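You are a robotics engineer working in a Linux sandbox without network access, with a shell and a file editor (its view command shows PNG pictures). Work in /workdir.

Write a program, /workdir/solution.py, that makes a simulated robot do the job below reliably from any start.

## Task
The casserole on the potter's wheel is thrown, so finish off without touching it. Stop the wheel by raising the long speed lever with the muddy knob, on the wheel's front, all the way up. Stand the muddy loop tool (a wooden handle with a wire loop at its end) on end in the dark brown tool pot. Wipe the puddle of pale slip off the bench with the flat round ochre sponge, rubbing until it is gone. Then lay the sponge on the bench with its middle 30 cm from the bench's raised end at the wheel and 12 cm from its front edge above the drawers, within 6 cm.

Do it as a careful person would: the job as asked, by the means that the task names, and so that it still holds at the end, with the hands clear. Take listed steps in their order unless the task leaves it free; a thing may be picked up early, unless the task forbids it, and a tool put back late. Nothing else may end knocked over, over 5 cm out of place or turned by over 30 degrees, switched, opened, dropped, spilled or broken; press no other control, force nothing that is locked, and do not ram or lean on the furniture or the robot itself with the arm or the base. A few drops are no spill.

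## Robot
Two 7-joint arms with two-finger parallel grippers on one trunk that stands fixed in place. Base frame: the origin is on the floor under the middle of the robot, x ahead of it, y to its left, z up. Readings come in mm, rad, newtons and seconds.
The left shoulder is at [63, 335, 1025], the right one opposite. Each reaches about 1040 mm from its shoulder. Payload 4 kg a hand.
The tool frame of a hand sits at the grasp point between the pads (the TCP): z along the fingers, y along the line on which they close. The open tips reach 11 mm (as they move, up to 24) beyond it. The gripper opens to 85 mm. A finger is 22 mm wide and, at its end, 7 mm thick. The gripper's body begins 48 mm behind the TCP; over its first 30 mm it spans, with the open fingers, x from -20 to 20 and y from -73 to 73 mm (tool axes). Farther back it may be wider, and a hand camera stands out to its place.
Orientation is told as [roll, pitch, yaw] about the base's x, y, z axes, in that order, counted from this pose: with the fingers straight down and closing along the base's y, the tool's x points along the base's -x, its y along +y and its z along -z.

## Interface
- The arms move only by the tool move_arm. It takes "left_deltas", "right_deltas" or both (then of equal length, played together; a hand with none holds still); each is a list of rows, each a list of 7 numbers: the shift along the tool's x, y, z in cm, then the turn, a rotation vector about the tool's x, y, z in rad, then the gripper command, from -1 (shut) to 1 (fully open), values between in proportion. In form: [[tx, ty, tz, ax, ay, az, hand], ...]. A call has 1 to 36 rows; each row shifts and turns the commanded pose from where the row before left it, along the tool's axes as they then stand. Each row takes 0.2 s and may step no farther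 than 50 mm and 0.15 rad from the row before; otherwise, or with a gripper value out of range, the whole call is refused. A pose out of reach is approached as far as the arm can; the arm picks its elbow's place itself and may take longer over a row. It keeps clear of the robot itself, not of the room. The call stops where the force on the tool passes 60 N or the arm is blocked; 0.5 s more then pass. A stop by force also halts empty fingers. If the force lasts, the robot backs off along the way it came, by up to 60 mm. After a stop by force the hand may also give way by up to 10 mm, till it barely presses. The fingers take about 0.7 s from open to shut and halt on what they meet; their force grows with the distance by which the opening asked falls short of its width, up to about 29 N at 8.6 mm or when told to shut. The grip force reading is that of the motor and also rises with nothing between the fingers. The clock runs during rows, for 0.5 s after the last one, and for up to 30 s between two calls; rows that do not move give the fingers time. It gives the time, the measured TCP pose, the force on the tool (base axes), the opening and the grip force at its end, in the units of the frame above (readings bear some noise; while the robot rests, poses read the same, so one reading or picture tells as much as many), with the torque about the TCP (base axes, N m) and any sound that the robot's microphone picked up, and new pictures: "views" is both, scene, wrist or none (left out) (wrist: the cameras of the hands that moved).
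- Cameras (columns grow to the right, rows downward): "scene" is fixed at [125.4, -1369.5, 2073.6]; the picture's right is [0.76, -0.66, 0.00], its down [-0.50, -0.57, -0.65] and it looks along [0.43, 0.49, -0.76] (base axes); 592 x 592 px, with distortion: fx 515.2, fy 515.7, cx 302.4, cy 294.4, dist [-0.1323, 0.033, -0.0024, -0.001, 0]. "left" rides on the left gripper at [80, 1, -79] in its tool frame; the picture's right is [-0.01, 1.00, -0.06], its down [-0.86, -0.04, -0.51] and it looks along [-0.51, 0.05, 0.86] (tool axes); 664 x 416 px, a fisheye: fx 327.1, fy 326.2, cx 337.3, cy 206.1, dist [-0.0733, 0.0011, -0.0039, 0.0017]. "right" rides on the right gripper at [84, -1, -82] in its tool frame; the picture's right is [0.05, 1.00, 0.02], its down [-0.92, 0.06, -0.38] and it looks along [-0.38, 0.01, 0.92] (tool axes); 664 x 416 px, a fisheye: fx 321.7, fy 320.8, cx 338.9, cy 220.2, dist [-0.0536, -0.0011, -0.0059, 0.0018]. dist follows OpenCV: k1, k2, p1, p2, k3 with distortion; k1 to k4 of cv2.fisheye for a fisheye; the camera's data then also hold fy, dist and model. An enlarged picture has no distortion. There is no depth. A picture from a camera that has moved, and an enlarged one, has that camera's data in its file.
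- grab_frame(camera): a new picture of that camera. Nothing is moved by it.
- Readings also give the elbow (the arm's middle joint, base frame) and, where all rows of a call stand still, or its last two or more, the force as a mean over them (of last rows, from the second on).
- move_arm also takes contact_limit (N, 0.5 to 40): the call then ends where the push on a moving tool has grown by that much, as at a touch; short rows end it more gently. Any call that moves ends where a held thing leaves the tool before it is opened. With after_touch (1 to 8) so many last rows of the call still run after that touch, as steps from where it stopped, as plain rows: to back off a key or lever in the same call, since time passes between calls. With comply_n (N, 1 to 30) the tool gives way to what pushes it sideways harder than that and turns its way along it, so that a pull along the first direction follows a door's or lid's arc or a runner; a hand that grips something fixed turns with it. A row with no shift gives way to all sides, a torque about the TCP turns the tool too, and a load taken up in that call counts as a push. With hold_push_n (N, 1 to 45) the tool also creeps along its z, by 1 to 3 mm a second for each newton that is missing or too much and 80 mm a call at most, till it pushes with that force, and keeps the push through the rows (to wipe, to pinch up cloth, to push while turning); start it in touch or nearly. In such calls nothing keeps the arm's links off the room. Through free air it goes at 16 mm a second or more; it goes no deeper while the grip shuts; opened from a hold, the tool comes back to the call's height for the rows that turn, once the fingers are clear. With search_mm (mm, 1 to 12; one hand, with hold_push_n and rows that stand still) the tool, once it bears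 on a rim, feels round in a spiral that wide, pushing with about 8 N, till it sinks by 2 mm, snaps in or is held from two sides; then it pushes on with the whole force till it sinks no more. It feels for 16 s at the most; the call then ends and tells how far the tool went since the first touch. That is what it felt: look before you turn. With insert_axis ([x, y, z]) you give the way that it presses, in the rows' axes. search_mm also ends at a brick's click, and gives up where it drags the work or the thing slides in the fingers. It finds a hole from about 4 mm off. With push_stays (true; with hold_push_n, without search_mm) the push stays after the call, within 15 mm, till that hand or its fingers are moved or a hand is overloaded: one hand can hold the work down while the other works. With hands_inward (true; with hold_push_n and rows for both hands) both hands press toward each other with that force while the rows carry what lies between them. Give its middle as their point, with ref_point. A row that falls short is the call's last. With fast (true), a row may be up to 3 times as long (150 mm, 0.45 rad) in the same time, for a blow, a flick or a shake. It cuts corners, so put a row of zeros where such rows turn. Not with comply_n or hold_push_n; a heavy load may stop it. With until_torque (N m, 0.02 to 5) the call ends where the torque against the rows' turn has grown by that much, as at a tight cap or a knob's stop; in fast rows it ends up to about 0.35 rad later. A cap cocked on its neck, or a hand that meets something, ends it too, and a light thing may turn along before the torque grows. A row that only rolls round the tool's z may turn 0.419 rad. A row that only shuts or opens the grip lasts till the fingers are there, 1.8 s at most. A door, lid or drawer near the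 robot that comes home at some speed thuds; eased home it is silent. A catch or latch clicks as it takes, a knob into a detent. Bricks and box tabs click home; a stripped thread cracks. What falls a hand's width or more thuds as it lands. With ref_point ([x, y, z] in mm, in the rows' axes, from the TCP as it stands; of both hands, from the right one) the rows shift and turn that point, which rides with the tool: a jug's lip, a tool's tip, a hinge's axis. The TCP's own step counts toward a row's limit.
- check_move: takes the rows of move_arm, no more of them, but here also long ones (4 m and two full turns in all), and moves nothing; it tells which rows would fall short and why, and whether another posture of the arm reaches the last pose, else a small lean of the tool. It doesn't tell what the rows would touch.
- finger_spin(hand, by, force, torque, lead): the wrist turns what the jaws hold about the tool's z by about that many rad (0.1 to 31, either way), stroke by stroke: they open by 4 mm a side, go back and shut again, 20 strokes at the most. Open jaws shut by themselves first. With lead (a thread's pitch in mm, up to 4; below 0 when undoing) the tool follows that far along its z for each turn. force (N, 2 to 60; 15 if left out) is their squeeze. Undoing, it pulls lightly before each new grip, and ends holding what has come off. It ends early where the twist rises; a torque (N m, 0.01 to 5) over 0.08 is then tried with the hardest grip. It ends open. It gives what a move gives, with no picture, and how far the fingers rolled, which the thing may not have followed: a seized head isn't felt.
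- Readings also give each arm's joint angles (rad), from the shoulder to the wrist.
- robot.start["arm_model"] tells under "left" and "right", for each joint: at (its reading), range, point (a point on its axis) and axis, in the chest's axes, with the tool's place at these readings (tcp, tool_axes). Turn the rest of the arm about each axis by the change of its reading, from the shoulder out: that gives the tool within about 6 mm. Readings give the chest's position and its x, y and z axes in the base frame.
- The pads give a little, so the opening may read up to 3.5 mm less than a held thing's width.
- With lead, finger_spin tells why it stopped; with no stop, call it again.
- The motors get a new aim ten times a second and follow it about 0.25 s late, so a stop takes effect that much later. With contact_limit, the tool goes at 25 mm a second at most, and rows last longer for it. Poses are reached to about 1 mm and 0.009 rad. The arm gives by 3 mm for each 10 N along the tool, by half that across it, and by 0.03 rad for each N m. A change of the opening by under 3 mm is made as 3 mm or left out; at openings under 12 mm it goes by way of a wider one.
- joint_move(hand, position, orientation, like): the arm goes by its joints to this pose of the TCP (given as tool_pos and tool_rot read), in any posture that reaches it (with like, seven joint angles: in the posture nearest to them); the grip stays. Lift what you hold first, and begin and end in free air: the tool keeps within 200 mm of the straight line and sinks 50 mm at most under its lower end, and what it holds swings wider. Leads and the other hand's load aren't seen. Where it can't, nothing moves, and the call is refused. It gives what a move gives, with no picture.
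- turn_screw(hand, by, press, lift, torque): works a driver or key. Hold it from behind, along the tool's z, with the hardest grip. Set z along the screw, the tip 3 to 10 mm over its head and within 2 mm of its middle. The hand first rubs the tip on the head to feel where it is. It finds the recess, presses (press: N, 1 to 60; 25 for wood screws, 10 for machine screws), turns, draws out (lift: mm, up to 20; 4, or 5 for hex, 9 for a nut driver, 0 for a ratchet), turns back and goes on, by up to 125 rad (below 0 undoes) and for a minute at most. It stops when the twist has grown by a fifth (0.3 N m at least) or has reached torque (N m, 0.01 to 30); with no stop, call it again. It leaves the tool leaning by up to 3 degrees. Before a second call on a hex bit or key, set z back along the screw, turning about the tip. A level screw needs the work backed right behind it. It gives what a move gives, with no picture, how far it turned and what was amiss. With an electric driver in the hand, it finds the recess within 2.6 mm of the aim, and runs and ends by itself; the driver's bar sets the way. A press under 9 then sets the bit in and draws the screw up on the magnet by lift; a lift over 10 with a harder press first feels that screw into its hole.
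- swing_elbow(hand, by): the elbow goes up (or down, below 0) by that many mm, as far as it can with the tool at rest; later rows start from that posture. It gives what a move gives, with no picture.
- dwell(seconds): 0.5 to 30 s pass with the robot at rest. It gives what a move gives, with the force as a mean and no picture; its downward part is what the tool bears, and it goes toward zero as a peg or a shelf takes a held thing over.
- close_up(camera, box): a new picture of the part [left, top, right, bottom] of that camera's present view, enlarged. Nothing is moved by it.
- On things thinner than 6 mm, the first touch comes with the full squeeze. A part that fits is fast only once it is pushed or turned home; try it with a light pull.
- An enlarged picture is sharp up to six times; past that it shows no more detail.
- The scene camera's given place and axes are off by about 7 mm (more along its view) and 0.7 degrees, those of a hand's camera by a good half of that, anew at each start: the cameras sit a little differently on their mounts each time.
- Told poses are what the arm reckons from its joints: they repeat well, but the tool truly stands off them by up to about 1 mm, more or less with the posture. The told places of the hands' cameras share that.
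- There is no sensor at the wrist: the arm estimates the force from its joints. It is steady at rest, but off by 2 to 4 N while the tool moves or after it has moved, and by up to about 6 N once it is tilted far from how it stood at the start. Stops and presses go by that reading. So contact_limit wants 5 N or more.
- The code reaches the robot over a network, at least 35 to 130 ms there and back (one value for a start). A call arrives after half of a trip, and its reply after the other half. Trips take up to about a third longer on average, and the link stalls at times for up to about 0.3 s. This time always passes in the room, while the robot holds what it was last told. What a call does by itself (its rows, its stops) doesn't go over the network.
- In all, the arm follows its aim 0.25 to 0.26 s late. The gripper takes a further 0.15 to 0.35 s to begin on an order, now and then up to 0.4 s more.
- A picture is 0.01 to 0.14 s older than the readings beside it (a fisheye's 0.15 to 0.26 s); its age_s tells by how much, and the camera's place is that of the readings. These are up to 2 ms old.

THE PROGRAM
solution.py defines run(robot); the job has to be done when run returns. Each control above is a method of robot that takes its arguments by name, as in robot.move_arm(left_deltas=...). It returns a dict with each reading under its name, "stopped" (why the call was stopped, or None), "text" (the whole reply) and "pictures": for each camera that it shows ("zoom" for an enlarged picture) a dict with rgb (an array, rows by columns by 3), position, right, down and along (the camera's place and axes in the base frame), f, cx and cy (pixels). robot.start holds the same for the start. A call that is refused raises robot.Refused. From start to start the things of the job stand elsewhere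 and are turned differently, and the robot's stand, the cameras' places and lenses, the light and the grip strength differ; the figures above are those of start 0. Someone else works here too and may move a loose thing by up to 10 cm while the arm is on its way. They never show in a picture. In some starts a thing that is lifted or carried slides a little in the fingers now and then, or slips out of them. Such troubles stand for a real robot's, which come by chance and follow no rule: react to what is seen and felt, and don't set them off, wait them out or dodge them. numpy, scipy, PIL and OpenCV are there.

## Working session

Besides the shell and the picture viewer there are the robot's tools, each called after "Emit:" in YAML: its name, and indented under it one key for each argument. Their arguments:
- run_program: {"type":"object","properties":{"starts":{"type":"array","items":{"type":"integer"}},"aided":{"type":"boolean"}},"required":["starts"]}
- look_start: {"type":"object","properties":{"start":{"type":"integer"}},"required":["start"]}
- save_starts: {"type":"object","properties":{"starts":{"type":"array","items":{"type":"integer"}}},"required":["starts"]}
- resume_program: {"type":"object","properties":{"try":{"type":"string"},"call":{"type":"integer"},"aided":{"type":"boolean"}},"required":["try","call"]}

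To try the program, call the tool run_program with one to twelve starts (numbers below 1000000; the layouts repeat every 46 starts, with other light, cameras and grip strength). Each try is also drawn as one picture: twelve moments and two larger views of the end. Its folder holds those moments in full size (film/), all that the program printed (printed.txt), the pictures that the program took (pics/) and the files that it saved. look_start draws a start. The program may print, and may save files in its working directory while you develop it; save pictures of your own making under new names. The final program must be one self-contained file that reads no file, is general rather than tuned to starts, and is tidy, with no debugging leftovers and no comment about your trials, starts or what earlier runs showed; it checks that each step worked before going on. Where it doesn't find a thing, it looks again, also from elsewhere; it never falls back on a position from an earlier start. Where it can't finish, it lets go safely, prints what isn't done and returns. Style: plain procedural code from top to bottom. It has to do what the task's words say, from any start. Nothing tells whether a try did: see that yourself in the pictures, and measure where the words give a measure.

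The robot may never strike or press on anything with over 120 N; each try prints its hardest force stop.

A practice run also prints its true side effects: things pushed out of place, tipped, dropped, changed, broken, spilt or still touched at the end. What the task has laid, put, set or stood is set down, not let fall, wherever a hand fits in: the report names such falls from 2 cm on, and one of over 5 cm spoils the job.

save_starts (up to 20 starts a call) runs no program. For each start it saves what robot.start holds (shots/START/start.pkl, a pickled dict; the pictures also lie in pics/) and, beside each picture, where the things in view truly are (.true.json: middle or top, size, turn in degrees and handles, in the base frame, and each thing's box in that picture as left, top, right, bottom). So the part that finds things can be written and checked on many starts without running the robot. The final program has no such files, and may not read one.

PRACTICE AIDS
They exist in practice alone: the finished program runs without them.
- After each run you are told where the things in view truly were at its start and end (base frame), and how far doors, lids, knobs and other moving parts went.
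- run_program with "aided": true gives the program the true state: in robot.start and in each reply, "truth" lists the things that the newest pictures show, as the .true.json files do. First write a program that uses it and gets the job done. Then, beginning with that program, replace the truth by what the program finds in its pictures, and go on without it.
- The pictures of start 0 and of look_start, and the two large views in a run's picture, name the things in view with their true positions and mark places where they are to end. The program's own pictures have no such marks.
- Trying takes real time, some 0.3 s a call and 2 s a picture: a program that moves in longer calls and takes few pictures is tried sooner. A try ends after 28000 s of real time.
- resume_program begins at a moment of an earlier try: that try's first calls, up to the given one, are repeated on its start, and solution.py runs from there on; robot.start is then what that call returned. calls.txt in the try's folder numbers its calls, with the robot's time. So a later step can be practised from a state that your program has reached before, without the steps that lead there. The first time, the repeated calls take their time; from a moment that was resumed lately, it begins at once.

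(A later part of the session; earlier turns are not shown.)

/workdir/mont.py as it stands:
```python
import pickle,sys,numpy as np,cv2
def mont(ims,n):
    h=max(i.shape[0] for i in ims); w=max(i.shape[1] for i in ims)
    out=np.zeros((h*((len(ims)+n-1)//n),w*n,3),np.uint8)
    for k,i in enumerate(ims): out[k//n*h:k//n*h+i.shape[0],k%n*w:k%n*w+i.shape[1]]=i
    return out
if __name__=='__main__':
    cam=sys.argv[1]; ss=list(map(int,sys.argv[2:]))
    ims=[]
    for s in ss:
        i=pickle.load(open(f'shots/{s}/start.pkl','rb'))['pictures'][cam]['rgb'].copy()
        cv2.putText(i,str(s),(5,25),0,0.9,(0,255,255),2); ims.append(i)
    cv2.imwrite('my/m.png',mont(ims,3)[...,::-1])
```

View /workdir/my/m.png

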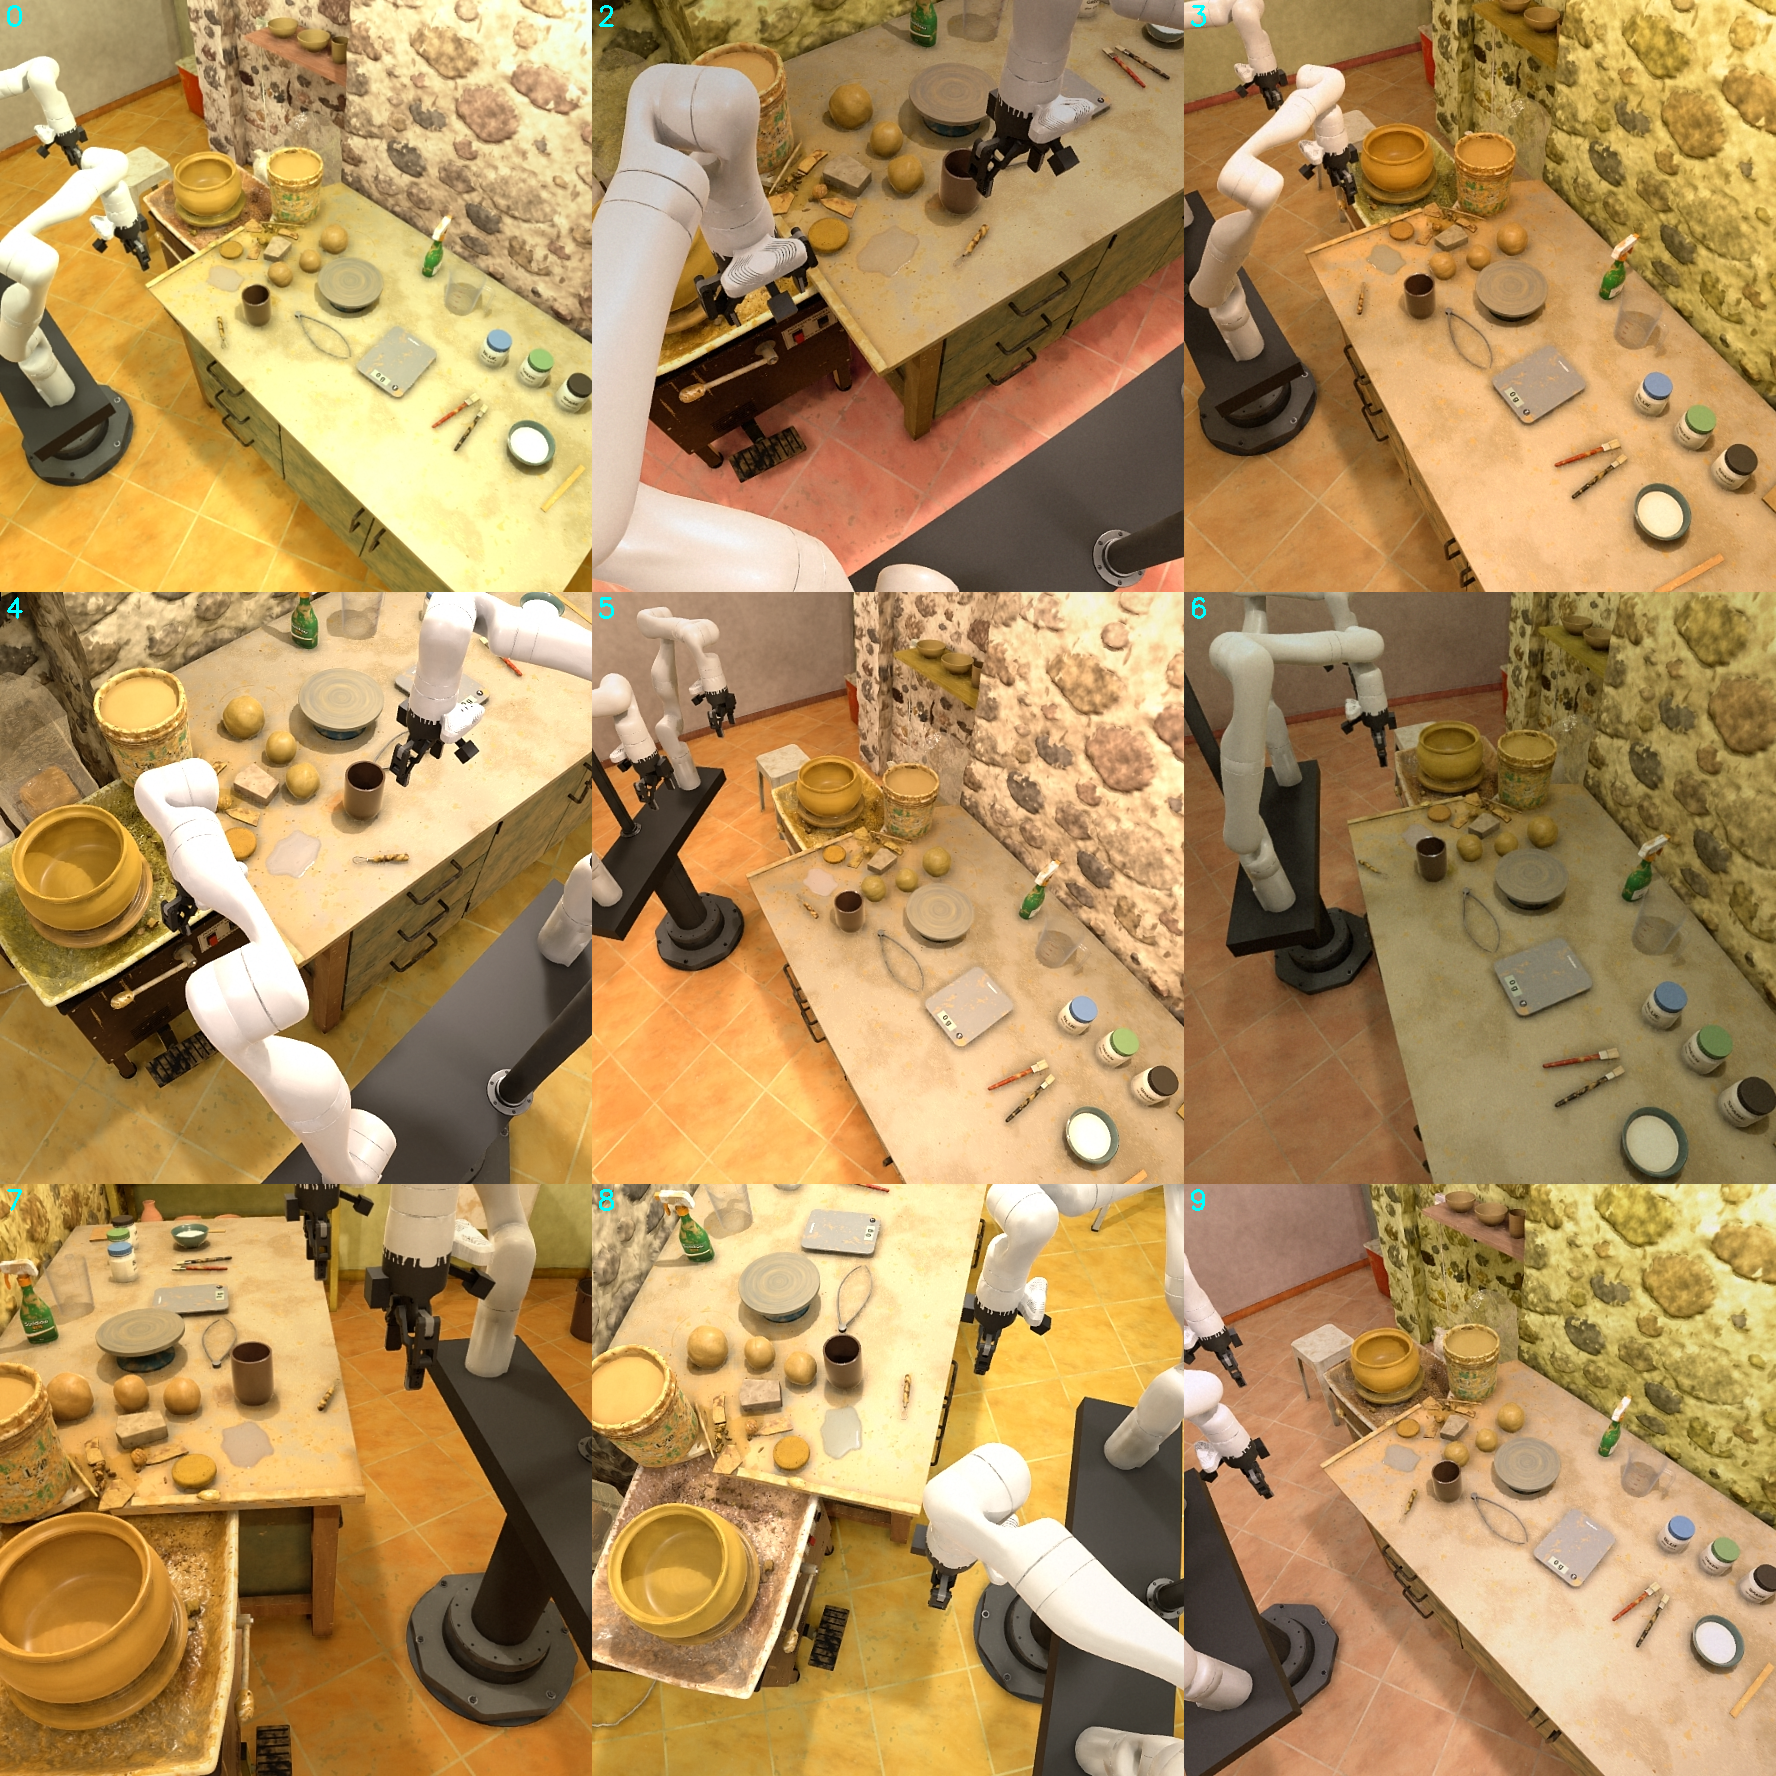

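```bash
cd /workdir; cat > tab2.py <<'E'
import json,glob,pickle,sys,numpy as np
np.set_printoptions(precision=0,suppress=True,linewidth=200)
def truth(s):
    th={}
    for c in ['scene','left','right']:
        for t in json.load(open(f'shots/{s}/pics/000_{c}.true.json'))['things']: th[t['name']]=t
    return th
def frame(th):
    b=np.array(th['pottery bench']['top']); p=np.array(th['wheel speed lever']['pivot'])
    d=p-b
    a=np.arctan2(d[1],d[0])-np.arctan2(823,-112.5)
    return b,a
if __name__=='__main__':
  for s in sorted(int(p.split('/')[1]) for p in glob.glob('shots/*')):
    th=truth(s)
    if 'wheel speed lever' not in th: print(s,'no lever'); continue
    b,a=frame(th)
    R=np.array([[np.cos(a),np.sin(a),0],[-np.sin(a),np.cos(a),0],[0,0,1]])
    f=lambda p:R@(np.array(p)-b)
    L=th['wheel speed lever']
    print(s,'%.1f %.0f'%(np.degrees(a),th['pottery bench']['yaw']+90),b,'piv',f(L['pivot']),'h',f(L['handles'][0]),*[(n[6:10],f(th[n]['centre']),round(th[n].get('yaw',0)-np.degrees(a))) for n in ['muddy loop tool','brown tool pot','muddy round sponge'] if n in th])
E
python tab2.py; python mont.py right 1 2 5 6 9 13 16 17 18
```

```text
0 1.8 2 [ 857. -777.  713.] piv [-113.  823. -182.] h [-112. 1006. -142.] ('loop', array([-277.,  324.,    7.]), -120) ('tool', array([-145.,  297.,   58.]), -107) ('roun', array([-22., 598.,  12.]), -2)
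1 -1.1 -1 [ 595. -710.  706.] piv [-112.  823. -182.] h [-113. 1006. -143.] ('loop', array([-241.,  422.,    7.]), 15) ('tool', array([-164.,  243.,   57.]), 17) ('roun', array([-22., 598.,  11.]), 1)
2 0.5 1 [ 796. -530.  719.] piv [-113.  823. -181.] h [-113. 1006. -142.] ('loop', array([-213.,  360.,    8.]), 111) ('tool', array([-91., 300.,  58.]), -78) ('roun', array([-23., 598.,  12.]), -1)
3 -6.1 -6 [ 641. -754.  710.] piv [-113.  824. -182.] h [-113. 1007. -143.] ('loop', array([-259.,  392.,    7.]), 61) ('tool', array([-113.,  265.,   57.]), 65) ('roun', array([-22., 599.,  11.]), 6)
4 -6.5 -6 [ 698. -623.  718.] piv [-112.  823. -182.] h [-113. 1006. -143.] ('loop', array([-259.,  365.,    7.]), 54) ('tool', array([-115.,  295.,   57.]), 152) ('roun', array([-23., 598.,  11.]), 6)
5 40.2 40 [1222. -419.  715.] piv [-113.  824. -182.] h [-112. 1007. -143.] ('loop', array([-210.,  434.,    7.]), 99) ('tool', array([-108.,  301.,   57.]), -82) ('roun', array([-22., 599.,  11.]), -40)
6 5.1 5 [ 683. -625.  722.] piv [-112.  822. -181.] h [-112. 1006. -142.] ('loop', array([-299.,  398.,    8.]), -55) ('tool', array([-118.,  325.,   58.]), 76) ('roun', array([-22., 597.,  12.]), -5)
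7 -5.2 -5 [ 718. -696.  708.] piv [-113.  823. -181.] h [-112. 1006. -142.] ('loop', array([-312.,  353.,    8.]), -115) ('tool', array([-139.,  340.,   58.]), 74) ('roun', array([-22., 598.,  12.]), 5)
8 0.6 1 [ 860. -751.  711.] piv [-113.  823. -182.] h [-113. 1006. -143.] ('loop', array([-257.,  385.,    7.]), 96) ('tool', array([-91., 354.,  57.]), 62) ('roun', array([-23., 598.,  11.]), -1)
9 6.8 7 [ 956. -414.  716.] piv [-113.  823. -181.] h [-113. 1006. -142.] ('loop', array([-226.,  326.,    8.]), -149) ('tool', array([-93., 282.,  58.]), -1) ('roun', array([-22., 598.,  12.]), -7)
10 -3.4 -3 [ 914. -622.  719.] piv [-112.  823. -182.] h [-112. 1006. -142.] ('loop', array([-314.,  258.,    7.]), -142) ('tool', array([-142.,  265.,   58.]), -97) ('roun', array([-22., 599.,  12.]), 3)
11 4.9 5 [ 940. -532.  725.] piv [-112.  823. -182.] h [-113. 1006. -143.] ('loop', array([-261.,  353.,    7.]), 77) ('tool', array([-109.,  288.,   57.]), 137) ('roun', array([-22., 598.,  11.]), -5)
12 -3.4 -3 [ 742. -594.  707.] piv [-112.  823. -182.] h [-113. 1006. -143.] ('loop', array([-292.,  318.,    7.]), -7) ('tool', array([-87., 292.,  57.]), -87) ('roun', array([-22., 599.,  11.]), 3)
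13 -0.0 0 [ 881. -833.  723.] piv [-112.  823. -182.] h [-113. 1006. -143.] ('loop', array([-273.,  375.,    7.]), -43) ('tool', array([-109.,  264.,   57.]), -159) ('roun', array([-22., 599.,  11.]), 0)
14 -4.1 -4 [ 754. -750.  721.] piv [-113.  823. -182.] h [-113. 1006. -143.] ('loop', array([-226.,  434.,    7.]), 82) ('tool', array([-152.,  260.,   57.]), 76) ('roun', array([-23., 598.,  11.]), 4)
15 1.8 2 [ 687. -713.  708.] piv [-113.  823. -181.] h [-113. 1006. -142.] ('loop', array([-308.,  321.,    8.]), -127) ('tool', array([-134.,  254.,   58.]), -85) ('roun', array([-22., 598.,  12.]), -2)
16 -44.9 -45 [  243. -1035.   720.] piv [-112.  823. -181.] h [-113. 1006. -142.] ('loop', array([-269.,  417.,    8.]), 185) ('tool', array([-129.,  328.,   58.]), 71) ('roun', array([-23., 598.,  12.]), 45)
17 -43.7 -44 [  281. -1015.   706.] piv [-113.  823. -181.] h [-113. 1006. -142.] ('loop', array([-289.,  331.,    8.]), -29) ('tool', array([-146.,  304.,   58.]), 92) ('roun', array([-22., 598.,  12.]), 44)
18 5.4 5 [1039. -621.  713.] piv [-113.  823. -181.] h [-112. 1006. -142.] ('loop', array([-259.,  360.,    8.]), -88) ('tool', array([-132.,  291.,   58.]), 174) ('roun', array([-22., 598.,  12.]), -5)
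19 -1.3 -1 [ 836. -605.  707.] piv [-112.  823. -182.] h [-112. 1006. -143.] ('loop', array([-237.,  388.,    7.]), 18) ('tool', array([-160.,  268.,   57.]), -88) ('roun', array([-22., 599.,  11.]), 1)
```

View /workdir/my/m.png

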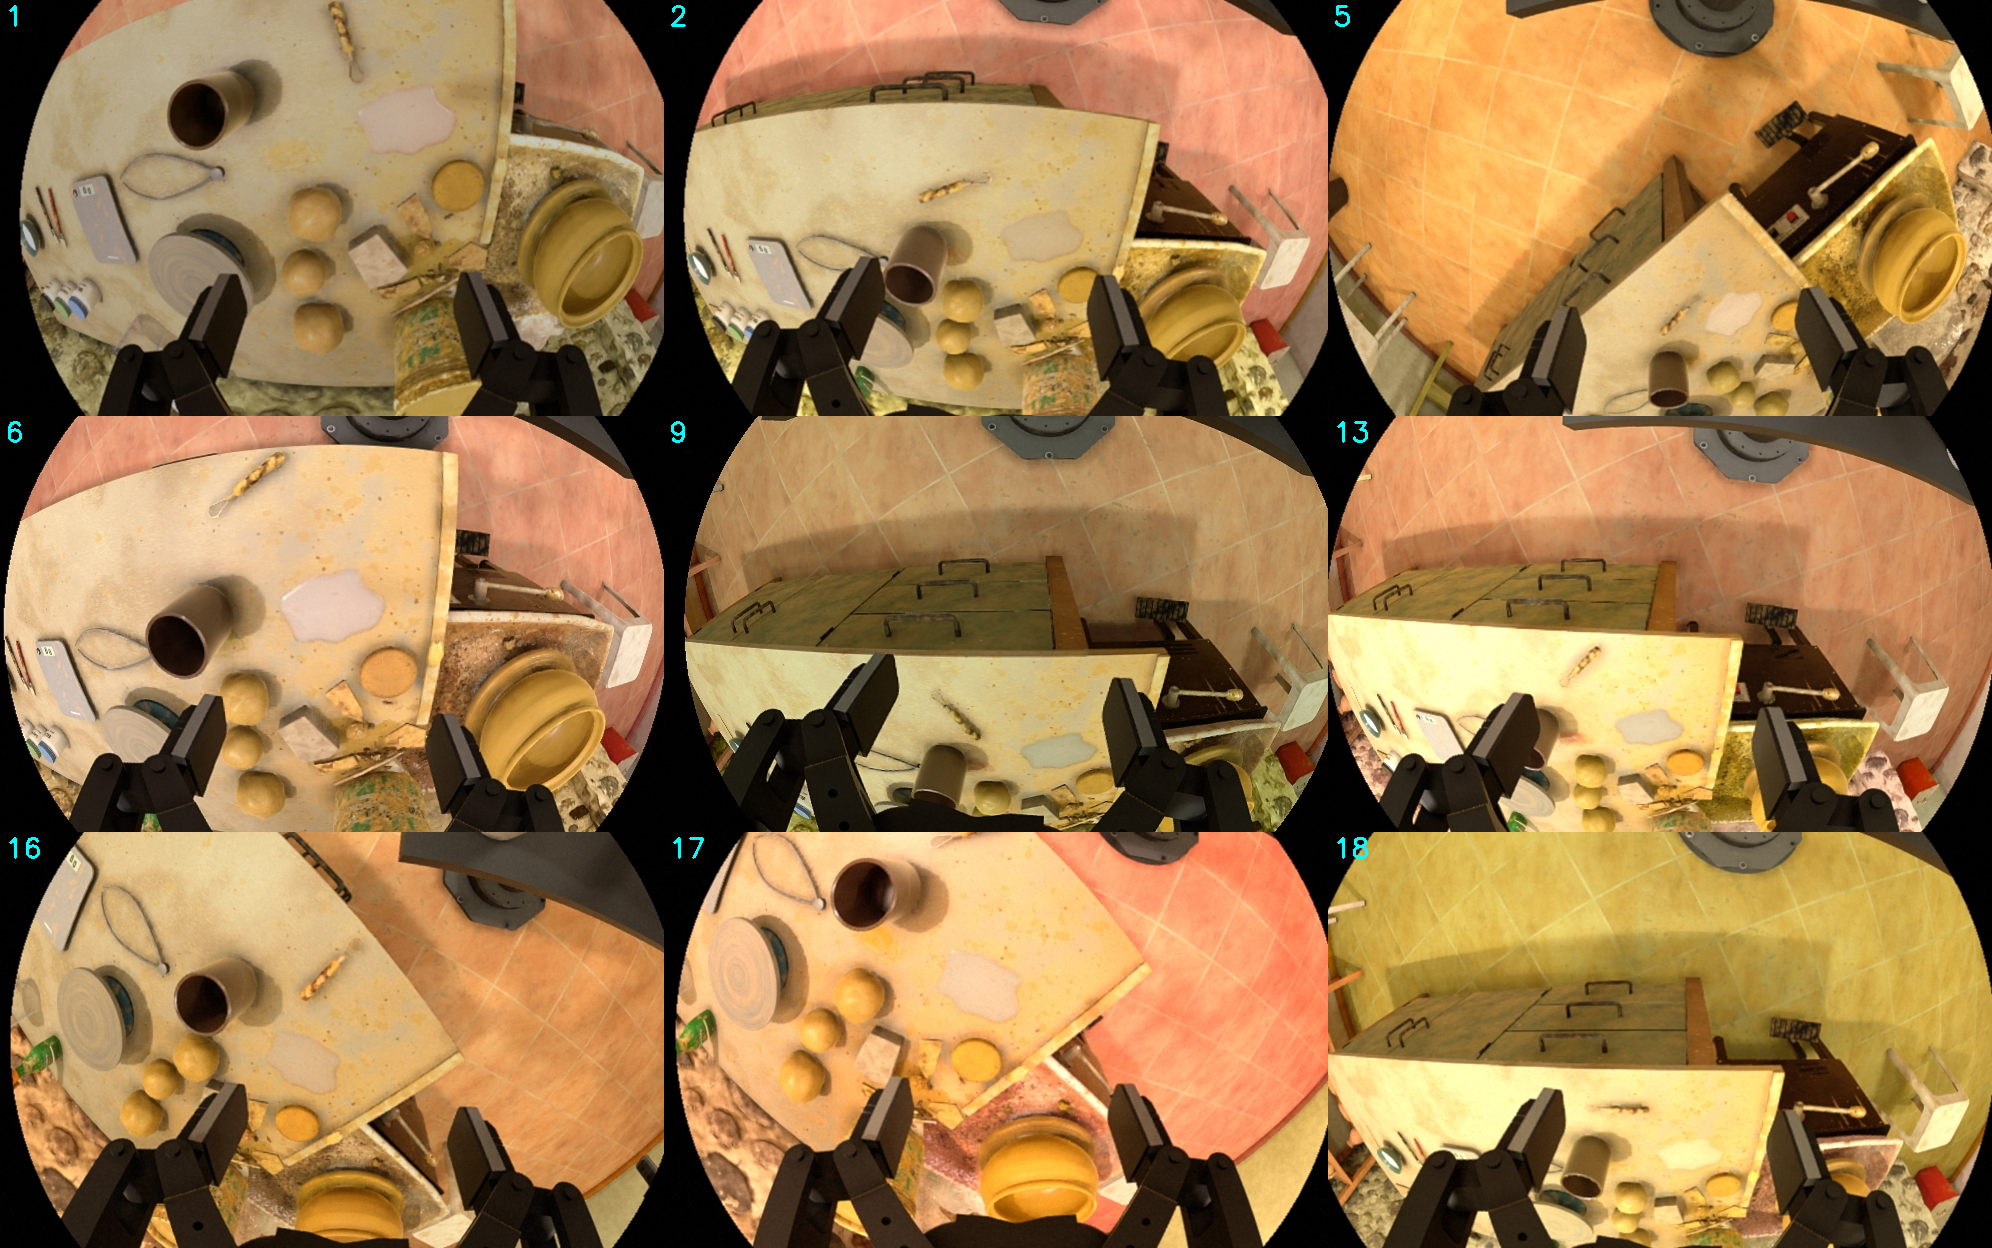

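Emit:
save_starts:
  starts: [20,21,22,23,24,25,26,27,28,29,30,31,32,33]

```text
shots/20: start.pkl, pics/000_scene.true.json, pics/000_right.true.json, pics/000_left.true.json
shots/21: start.pkl, pics/000_scene.true.json, pics/000_right.true.json, pics/000_left.true.json
shots/22: start.pkl, pics/000_scene.true.json, pics/000_right.true.json, pics/000_left.true.json
shots/23: start.pkl, pics/000_scene.true.json, pics/000_right.true.json, pics/000_left.true.json
shots/24: start.pkl, pics/000_scene.true.json, pics/000_right.true.json, pics/000_left.true.json
shots/25: start.pkl, pics/000_scene.true.json, pics/000_right.true.json, pics/000_left.true.json
shots/26: start.pkl, pics/000_scene.true.json, pics/000_right.true.json, pics/000_left.true.json
shots/27: start.pkl, pics/000_scene.true.json, pics/000_right.true.json, pics/000_left.true.json
shots/28: start.pkl, pics/000_scene.true.json, pics/000_right.true.json, pics/000_left.true.json
shots/29: start.pkl, pics/000_scene.true.json, pics/000_right.true.json, pics/000_left.true.json
shots/30: start.pkl, pics/000_scene.true.json, pics/000_right.true.json, pics/000_left.true.json
shots/31: start.pkl, pics/000_scene.true.json, pics/000_right.true.json, pics/000_left.true.json
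shots/32: start.pkl, pics/000_scene.true.json, pics/000_right.true.json, pics/000_left.true.json
shots/33: start.pkl, pics/000_scene.true.json, pics/000_right.true.json, pics/000_left.true.json
```

```bash
cd /workdir; python tab2.py | tail -14; cat > solution.py <<'E'
import numpy as np, pickle
from scipy.spatial.transform import Rotation as Rot
DOWN=np.diag([-1.,1.,-1.])
def pose(r,h):
    return np.array(r[h+'_tool_pos']), Rot.from_euler('xyz',r[h+'_tool_rot']).as_matrix()@DOWN
def go(robot,r,h,p,R,g=1,**k):
    p0,R0=pose(r,h)
    rv=Rot.from_matrix(R0.T@R).as_rotvec()
    n=int(max(np.linalg.norm(p-p0)/40,np.linalg.norm(rv)/0.13))+1
    rows=[];Rc=R0
    for i in range(n):
        rows.append([*(Rc.T@(p-p0)/n/10),*(rv/n),g]);Rc=Rc@Rot.from_rotvec(rv/n).as_matrix()
    r=robot.move_arm(**{h+'_deltas':[[float(x) for x in w] for w in rows]},**k)
    print(r['text'])
    return r
def look(d,up):
    z=np.array(d,float);z/=np.linalg.norm(z)
    x=np.array(up,float);x-=z*(x@z);x/=np.linalg.norm(x)
    return np.c_[x,np.cross(z,x),z]
def run(robot):
    r=robot.start
    print(r.keys()); print(r.get('truth'))
    out=[]
    r=go(robot,r,'right',np.array([560,-125,860.]),DOWN,views='wrist');out.append(r['pictures']['right'])
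    z=robot.close_up(camera='right',box=[200,120,480,400]);print(z['text']);out.append(z['pictures']['zoom'])
    print({k:(v if k!='rgb' else v.shape) for k,v in out[-1].items()})
    r=go(robot,r,'right',np.array([380,-283,860.]),DOWN,views='wrist');out.append(r['pictures']['right'])
    z=robot.close_up(camera='right',box=[200,50,480,330]);out.append(z['pictures']['zoom'])
    r=go(robot,r,'left',np.array([380,250,850.]),DOWN,views='wrist');out.append(r['pictures']['left'])
    r=go(robot,r,'left',np.array([400,250,680.]),look([0.3,0,-1],[-1,0,0]),views='both');out.append(r['pictures']['left'])
    pickle.dump(out,open('views.pkl','wb'))
E
```

```text
20 -0.4 0 [ 747. -769.  707.] piv [-113.  823. -182.] h [-112. 1006. -142.] ('loop', array([-229.,  367.,    7.]), 18) ('tool', array([-132.,  241.,   58.]), -119) ('roun', array([-22., 598.,  12.]), 0)
21 3.5 4 [ 758. -719.  718.] piv [-112.  823. -182.] h [-113. 1006. -143.] ('loop', array([-240.,  412.,    7.]), -4) ('tool', array([-135.,  259.,   57.]), 0) ('roun', array([-22., 598.,  11.]), -4)
22 -5.4 -5 [ 833. -633.  720.] piv [-113.  823. -182.] h [-113. 1006. -143.] ('loop', array([-313.,  399.,    7.]), -80) ('tool', array([-117.,  343.,   57.]), 14) ('roun', array([-23., 598.,  11.]), 5)
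23 2.1 2 [ 862. -665.  720.] piv [-112.  823. -182.] h [-112. 1006. -143.] ('loop', array([-285.,  392.,    7.]), -134) ('tool', array([-140.,  276.,   57.]), -51) ('roun', array([-22., 598.,  11.]), -2)
24 -6.4 -6 [ 661. -737.  709.] piv [-113.  824. -182.] h [-113. 1006. -143.] ('loop', array([-271.,  357.,    7.]), 22) ('tool', array([-95., 318.,  57.]), 151) ('roun', array([-23., 598.,  11.]), 6)
25 1.2 1 [ 682. -702.  711.] piv [-112.  823. -181.] h [-113. 1006. -142.] ('loop', array([-269.,  346.,    8.]), -107) ('tool', array([-116.,  305.,   58.]), -39) ('roun', array([-22., 598.,  12.]), -1)
26 -43.2 -43 [  271. -1111.   722.] piv [-113.  823. -182.] h [-113. 1006. -143.] ('loop', array([-286.,  394.,    7.]), -32) ('tool', array([-101.,  359.,   57.]), 111) ('roun', array([-22., 598.,  11.]), 43)
27 -6.1 -6 [ 885. -641.  714.] piv [-112.  823. -182.] h [-112. 1006. -143.] ('loop', array([-262.,  399.,    7.]), 83) ('tool', array([-119.,  243.,   57.]), -114) ('roun', array([-22., 598.,  11.]), 6)
28 3.3 3 [ 711. -689.  721.] piv [-112.  823. -181.] h [-112. 1006. -142.] ('loop', array([-285.,  357.,    8.]), -136) ('tool', array([-77., 293.,  58.]), 50) ('roun', array([-22., 598.,  12.]), -3)
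29 -4.3 -4 [ 592. -703.  721.] piv [-112.  823. -182.] h [-113. 1005. -143.] ('loop', array([-292.,  412.,    7.]), 163) ('tool', array([-137.,  307.,   57.]), -142) ('roun', array([-23., 598.,  11.]), 4)
30 -3.0 -3 [ 796. -737.  707.] piv [-112.  822. -181.] h [-112. 1005. -142.] ('loop', array([-236.,  384.,    8.]), 124) ('tool', array([-87., 361.,  58.]), 81) ('roun', array([-22., 598.,  12.]), 3)
31 41.1 41 [1158. -326.  725.] piv [-113.  823. -182.] h [-112. 1006. -143.] ('loop', array([-282.,  404.,    7.]), 29) ('tool', array([-162.,  269.,   57.]), -196) ('roun', array([-22., 598.,  11.]), -41)
32 4.4 4 [ 790. -634.  710.] piv [-112.  823. -182.] h [-114. 1006. -143.] ('loop', array([-246.,  430.,    7.]), 82) ('tool', array([-135.,  359.,   57.]), 134) ('roun', array([-22., 598.,  11.]), -4)
33 -3.9 -4 [ 739. -598.  712.] piv [-113.  823. -182.] h [-113. 1006. -143.] ('loop', array([-240.,  433.,    7.]), 127) ('tool', array([-90., 329.,  57.]), -76) ('roun', array([-22., 598.,  11.]), 4)
```

Emit:
run_program:
  starts: [1]
  aided: true

```text
start 1: the program ran to its end; ended at 10 s after 6 calls; force stops 0; side effects: none; picture: runs/004_start1/film.png
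truly, at the start (base frame, mm): wheel speed lever middle [519.0, 156.0, 533.0], turned to 20.0 degrees (shut 0.0, open 30.0); muddy loop tool middle [362.0, -283.0, 713.0], turned 14.0 degrees; brown tool pot middle [436.0, -464.0, 763.0], turned 16.0 degrees; muddy round sponge middle [585.0, -112.0, 717.0]; pottery bench top [595.0, -710.0, 706.0], turned -91.0 degrees; middle-sized clay ball middle [625.0, -340.0, 737.0]; pointed wooden rib middle [644.0, -177.0, 709.0], turned -91.0 degrees; plaster block middle [714.0, -238.0, 723.0], turned -80.0 degrees; wet clay dab middle [553.0, -41.0, 719.0]
truly, at the end (base frame, mm): wheel speed lever middle [519.0, 156.0, 533.0], turned to 20.0 degrees (shut 0.0, open 30.0); muddy loop tool middle [362.0, -283.0, 713.0], turned 14.0 degrees; brown tool pot middle [436.0, -464.0, 763.0], turned 16.0 degrees; muddy round sponge middle [585.0, -112.0, 717.0]; pottery bench top [595.0, -710.0, 706.0], turned -91.0 degrees; dry clay crumb middle [586.0, 177.0, 628.0], turned -91.0 degrees; dry clay crumb middle [585.0, 147.0, 633.0], turned -71.0 degrees; dry clay crumb middle [614.0, 97.0, 627.0], turned -85.0 degrees; middle-sized clay ball middle [625.0, -340.0, 737.0]; wheel power switch middle [529.0, 31.0, 486.0], turned to 24.0 degrees (shut 0.0, open 24.0); pointed wooden rib middle [644.0, -177.0, 709.0], turned -91.0 degrees; wet clay dab middle [553.0, -41.0, 719.0]; muddy throwing bat middle [733.0, 217.0, 674.0], turned 121.0 degrees; wheel head middle [733.0, 217.0, 661.0], turned to 16052.3 degrees (shut 0.0, open 360.0); wet clay casserole middle [733.0, 217.0, 754.0]; top bench drawer middle [456.0, -461.0, 565.0], slid to 0.0 (shut 0.0, open 360.0)
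truly, parts that move: wheel speed lever turns from 0 (shut) to 30 (open) degrees: 20 at the start, 20 to 20 on the way, 20 at the end; top bench drawer slides from 0 (shut) to 360 (open) mm: 0 at the start, 0 to 0 on the way, 0 at the end; calliper leg turns from 0 (shut) to 70 (open) degrees: 0 at the start, 0 to 0 on the way, 0 at the end; wheel power switch turns from 0 (shut) to 24 (open) degrees: 24 at the start, 24 to 24 on the way, 24 at the end; wheel head turns from 0 (shut) to 360 (open) degrees: 16007.8 at the start, 16007.8 to 16052.3 on the way, 16052.3 at the end
.9994, -0.0123]), 'down': array([ 0.8714, -0.022 ,  0.49  ]), 'along': array([ 0.4895, -0.0264, -0.8716]), 'f': 597.3, 'cx': 366.6, 'cy': 213.9, 'age_s': 0.202, 'rgb': (664, 664, 3)}
time_s: 6.0
left_tool_pos: [370.8, 63.4, 1128.6]
left_tool_rot: [0.0, 0.0, 0.0]
left_contact_force: [1.6, -1.1, 0.5]
left_moment: [0.24, 0.26, -0.01]
left_gripper_width: 85.1
left_gripper_force: 0.0
left_joint angles: [0.634, 0.232, -0.096, 1.328, 0.023, 1.581, 2.414]
left_elbow: [140.9, 276.9, 1434.0]
right_tool_pos: [380.4, -282.7, 859.0]
right_tool_rot: [0.0, 0.0, -0.002]
right_contact_force: [-0.8, -0.1, 1.6]
right_moment: [0.1, -0.03, 0.04]
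right_gripper_width: 85.1
right_gripper_force: 0.0
right_joint angles: [-0.51, 0.49, -0.873, 2.154, 0.564, 0.74, 2.403]
right_elbow: [225.1, -431.0, 1398.0]
right joints allow a turn about the tool's z of: [6.283, -1.396]
chest position: [0.1, 0.0, 1024.6]
chest axes: [[1.0, 0.0, 0.0], [0.0, 1.0, 0.0], [0.0, 0.0, 1.0]]
time_s: 8.6
left_tool_pos: [379.5, 250.5, 849.0]
left_tool_rot: [-0.002, 0.002, 0.0]
left_contact_force: [1.2, 0.0, 0.6]
left_moment: [0.08, 0.15, 0.01]
left_gripper_width: 85.1
left_gripper_force: 0.0
left_joint angles: [0.209, 0.368, -0.037, 2.169, 0.021, 0.604, 2.882]
left_elbow: [208.9, 304.1, 1416.9]
right_tool_pos: [380.4, -282.9, 859.1]
right_tool_rot: [0.0, 0.0, -0.002]
right_contact_force: [0.2, 0.6, 0.1]
right_moment: [0.0, 0.13, 0.04]
right_gripper_width: 85.1
right_gripper_force: 0.1
right_joint angles: [-0.511, 0.49, -0.873, 2.154, 0.564, 0.74, 2.403]
right_elbow: [225.1, -431.0, 1398.0]
left joints allow a turn about the tool's z of: [1.396, -6.283]
chest position: [0.1, 0.0, 1024.6]
chest axes: [[1.0, 0.0, 0.0], [0.0, 1.0, 0.0], [0.0, 0.0, 1.0]]
time_s: 10.4
left_tool_pos: [401.4, 249.1, 680.8]
left_tool_rot: [0.002, -0.291, 0.0]
left_contact_force: [0.0, -0.6, 1.5]
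left_moment: [0.17, 0.12, 0.12]
left_gripper_width: 85.1
left_gripper_force: 0.1
left_joint angles: [0.536, 0.922, 0.302, 2.456, 0.274, -0.504, 2.501]
left_elbow: [352.0, 163.0, 1277.0]
right_tool_pos: [380.4, -282.9, 859.1]
right_tool_rot: [0.0, 0.0, -0.002]
right_contact_force: [1.1, 1.1, -0.1]
right_moment: [-0.09, 0.26, 0.04]
right_gripper_width: 85.1
right_gripper_force: 0.1
right_joint angles: [-0.511, 0.49, -0.873, 2.154, 0.564, 0.74, 2.403]
right_elbow: [225.1, -431.0, 1398.0]
left joints allow a turn about the tool's z of: [1.92, -6.283]
chest position: [0.1, 0.0, 1024.6]
chest axes: [[1.0, 0.0, 0.0], [0.0, 1.0, 0.0], [0.0, 0.0, 1.0]]
```

```bash
cd /workdir; ls -R runs/004_start1; cat runs/004_start1/calls.txt; head -c 3500 runs/004_start1/printed.txt; python -c "
import pickle,cv2
from mont import mont
v=pickle.load(open('runs/004_start1/views.pkl','rb'))
cv2.imwrite('my/m.png',mont([p['rgb'] for p in v],3)[...,::-1])"
```

```text
runs/004_start1:
calls.txt
film
film.png
pics
printed.txt
solution.py
views.pkl

runs/004_start1/film:
00_0s.png
01_0s.png
02_6s.png
03_6s.png
04_6s.png
05_6s.png
06_10s.png
07_10s.png
08_10s.png
09_10s.png
10_10s.png
11_10s.png

runs/004_start1/pics:
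000_left.json
000_left.png
000_right.json
000_right.png
000_scene.json
000_scene.png
001_right.json
001_right.png
002_zoom.json
002_zoom.png
003_right.json
003_right.png
005_zoom.json
005_zoom.png
006_left.json
006_left.png
007_left.json
007_left.png
007_scene.json
007_scene.png
1 3.1 s move_arm
2 3.2 s close_up
3 6.0 s move_arm
4 6.1 s close_up
5 8.6 s move_arm
6 10.4 s move_arm
dict_keys(['stopped', 'text', 'time_s', 'left_tool_pos', 'left_tool_rot', 'left_contact_force', 'left_moment', 'left_gripper_width', 'left_gripper_force', 'left_joint angles', 'left_elbow', 'right_tool_pos', 'right_tool_rot', 'right_contact_force', 'right_moment', 'right_gripper_width', 'right_gripper_force', 'right_joint angles', 'right_elbow', 'chest position', 'chest axes', 'truth', 'pictures', 'arm_model'])
[{'name': 'wheel speed lever', 'centre': [519.0, 156.0, 533.0], 'handles': [[502.0, 298.0, 563.0]], 'moves': 'turns', 'axis': [-1.0, 0.02, 0.0], 'pivot': [499.0, 115.0, 524.0], 'now': 20.0, 'shut_open': [0.0, 30.0]}, {'name': 'muddy loop tool', 'centre': [362.0, -283.0, 713.0], 'size': [132.0, 23.0, 16.0], 'yaw': 14.0, 'tilt': 1, 'foot_top_z': [704.0, 722.0]}, {'name': 'brown tool pot', 'centre': [436.0, -464.0, 763.0], 'size': [96.0, 96.0, 115.0], 'yaw': 16.0, 'tilt': 0, 'foot_top_z': [706.0, 821.0]}, {'name': 'muddy round sponge', 'centre': [585.0, -112.0, 717.0], 'corners': [[623.0, -92.0, 710.0], [565.0, -73.0, 710.0], [546.0, -131.0, 710.0], [604.0, -150.0, 710.0]], 'top_z': 731.0}, {'name': 'pottery bench', 'top': [595.0, -710.0, 706.0], 'size': [840.0, 600.0], 'yaw': -91.0}, {'name': 'middle-sized clay ball', 'centre': [625.0, -340.0, 737.0], 'corners': [[652.0, -373.0, 719.0], [652.0, -310.0, 742.0], [591.0, -308.0, 741.0], [605.0, -379.0, 712.0]], 'top_z': 777.0}, {'name': 'pointed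 wooden rib', 'centre': [644.0, -177.0, 709.0], 'size': [64.0, 85.0, 6.0], 'yaw': -91.0, 'tilt': 0, 'foot_top_z': [706.0, 712.0]}, {'name': 'plaster block', 'centre': [714.0, -238.0, 723.0], 'size': [94.0, 113.0, 34.0], 'yaw': -80.0, 'tilt': 0, 'foot_top_z': [706.0, 740.0]}, {'name': 'wet clay dab', 'centre': [553.0, -41.0, 719.0], 'corners': [[570.0, -36.0, 717.0], [535.0, -32.0, 718.0], [536.0, -49.0, 717.0], [570.0, -50.0, 717.0]], 'top_z': 725.0}]
time_s: 3.1
left_tool_pos: [370.7, 63.3, 1128.6]
left_tool_rot: [0.0, 0.0, 0.0]
left_contact_force: [-0.2, -0.3, 0.2]
left_moment: [0.08, 0.0, 0.01]
left_gripper_width: 85.1
left_gripper_force: 0.0
left_joint angles: [0.634, 0.232, -0.096, 1.328, 0.023, 1.581, 2.414]
left_elbow: [140.9, 276.9, 1434.0]
right_tool_pos: [561.1, -125.4, 860.4]
right_tool_rot: [0.0, 0.0, -0.002]
right_contact_force: [0.2, -0.6, 0.4]
right_moment: [0.15, -0.04, -0.2]
right_gripper_width: 85.1
right_gripper_force: 0.0
right_joint angles: [-0.007, 0.853, -0.744, 1.407, 0.604, 1.117, 2.307]
right_elbow: [374.0, -338.9, 1305.0]
right joints allow a turn about the tool's z of: [6.283, -1.047]
chest position: [0.1, 0.0, 1024.6]
chest axes: [[1.0, 0.0, 0.0], [0.0, 1.0, 0.0], [0.0, 0.0, 1.0]]
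1.84 times; it has an f, cx and cy of its own
{'position': array([ 478.6, -124.1,  941.6]), 'right': array([ 0.0321,  0.9994, -0.0123]), 'down': array([ 0.8714, -0.022 ,  0.49  ]), 'along': array([ 0.4895, -0.0264, -0.8716]), 'f': 597.3, 'cx': 366.6, 'cy': 213.9, 'age_s': 0.202, 'rgb': (664, 664, 3)}
time_s: 6.0
left_tool_pos: [370.8, 63.4, 1128.6]
left_tool_rot: [0.0, 0.0, 0.0]
left_contact_force: [1.6, -1.1, 0.5]
left_moment: [0.24, 0.26, -0.01]
left_gripper_width: 85.1
left_gripper_force: 0.0
left_joint angles: [0.634, 0.232, -0.096, 1.328, 0.023, 1.581, 2.414]
left_elbow: [140.9, 276.9, 1434.0]
right_tool_pos: [380.4, -282.7, 859.0]
right_tool_rot: [0.0, 0.0, -0.002]
right_contact_force: [-0.8, -0.1, 1.6]
right_moment: [0.1, -0.03, 0.04]
right_gripper_width: 85.1
right_gripper_force: 0.0
right_joint angles: [-0.51, 0.49, -0.873, 2.154,
```

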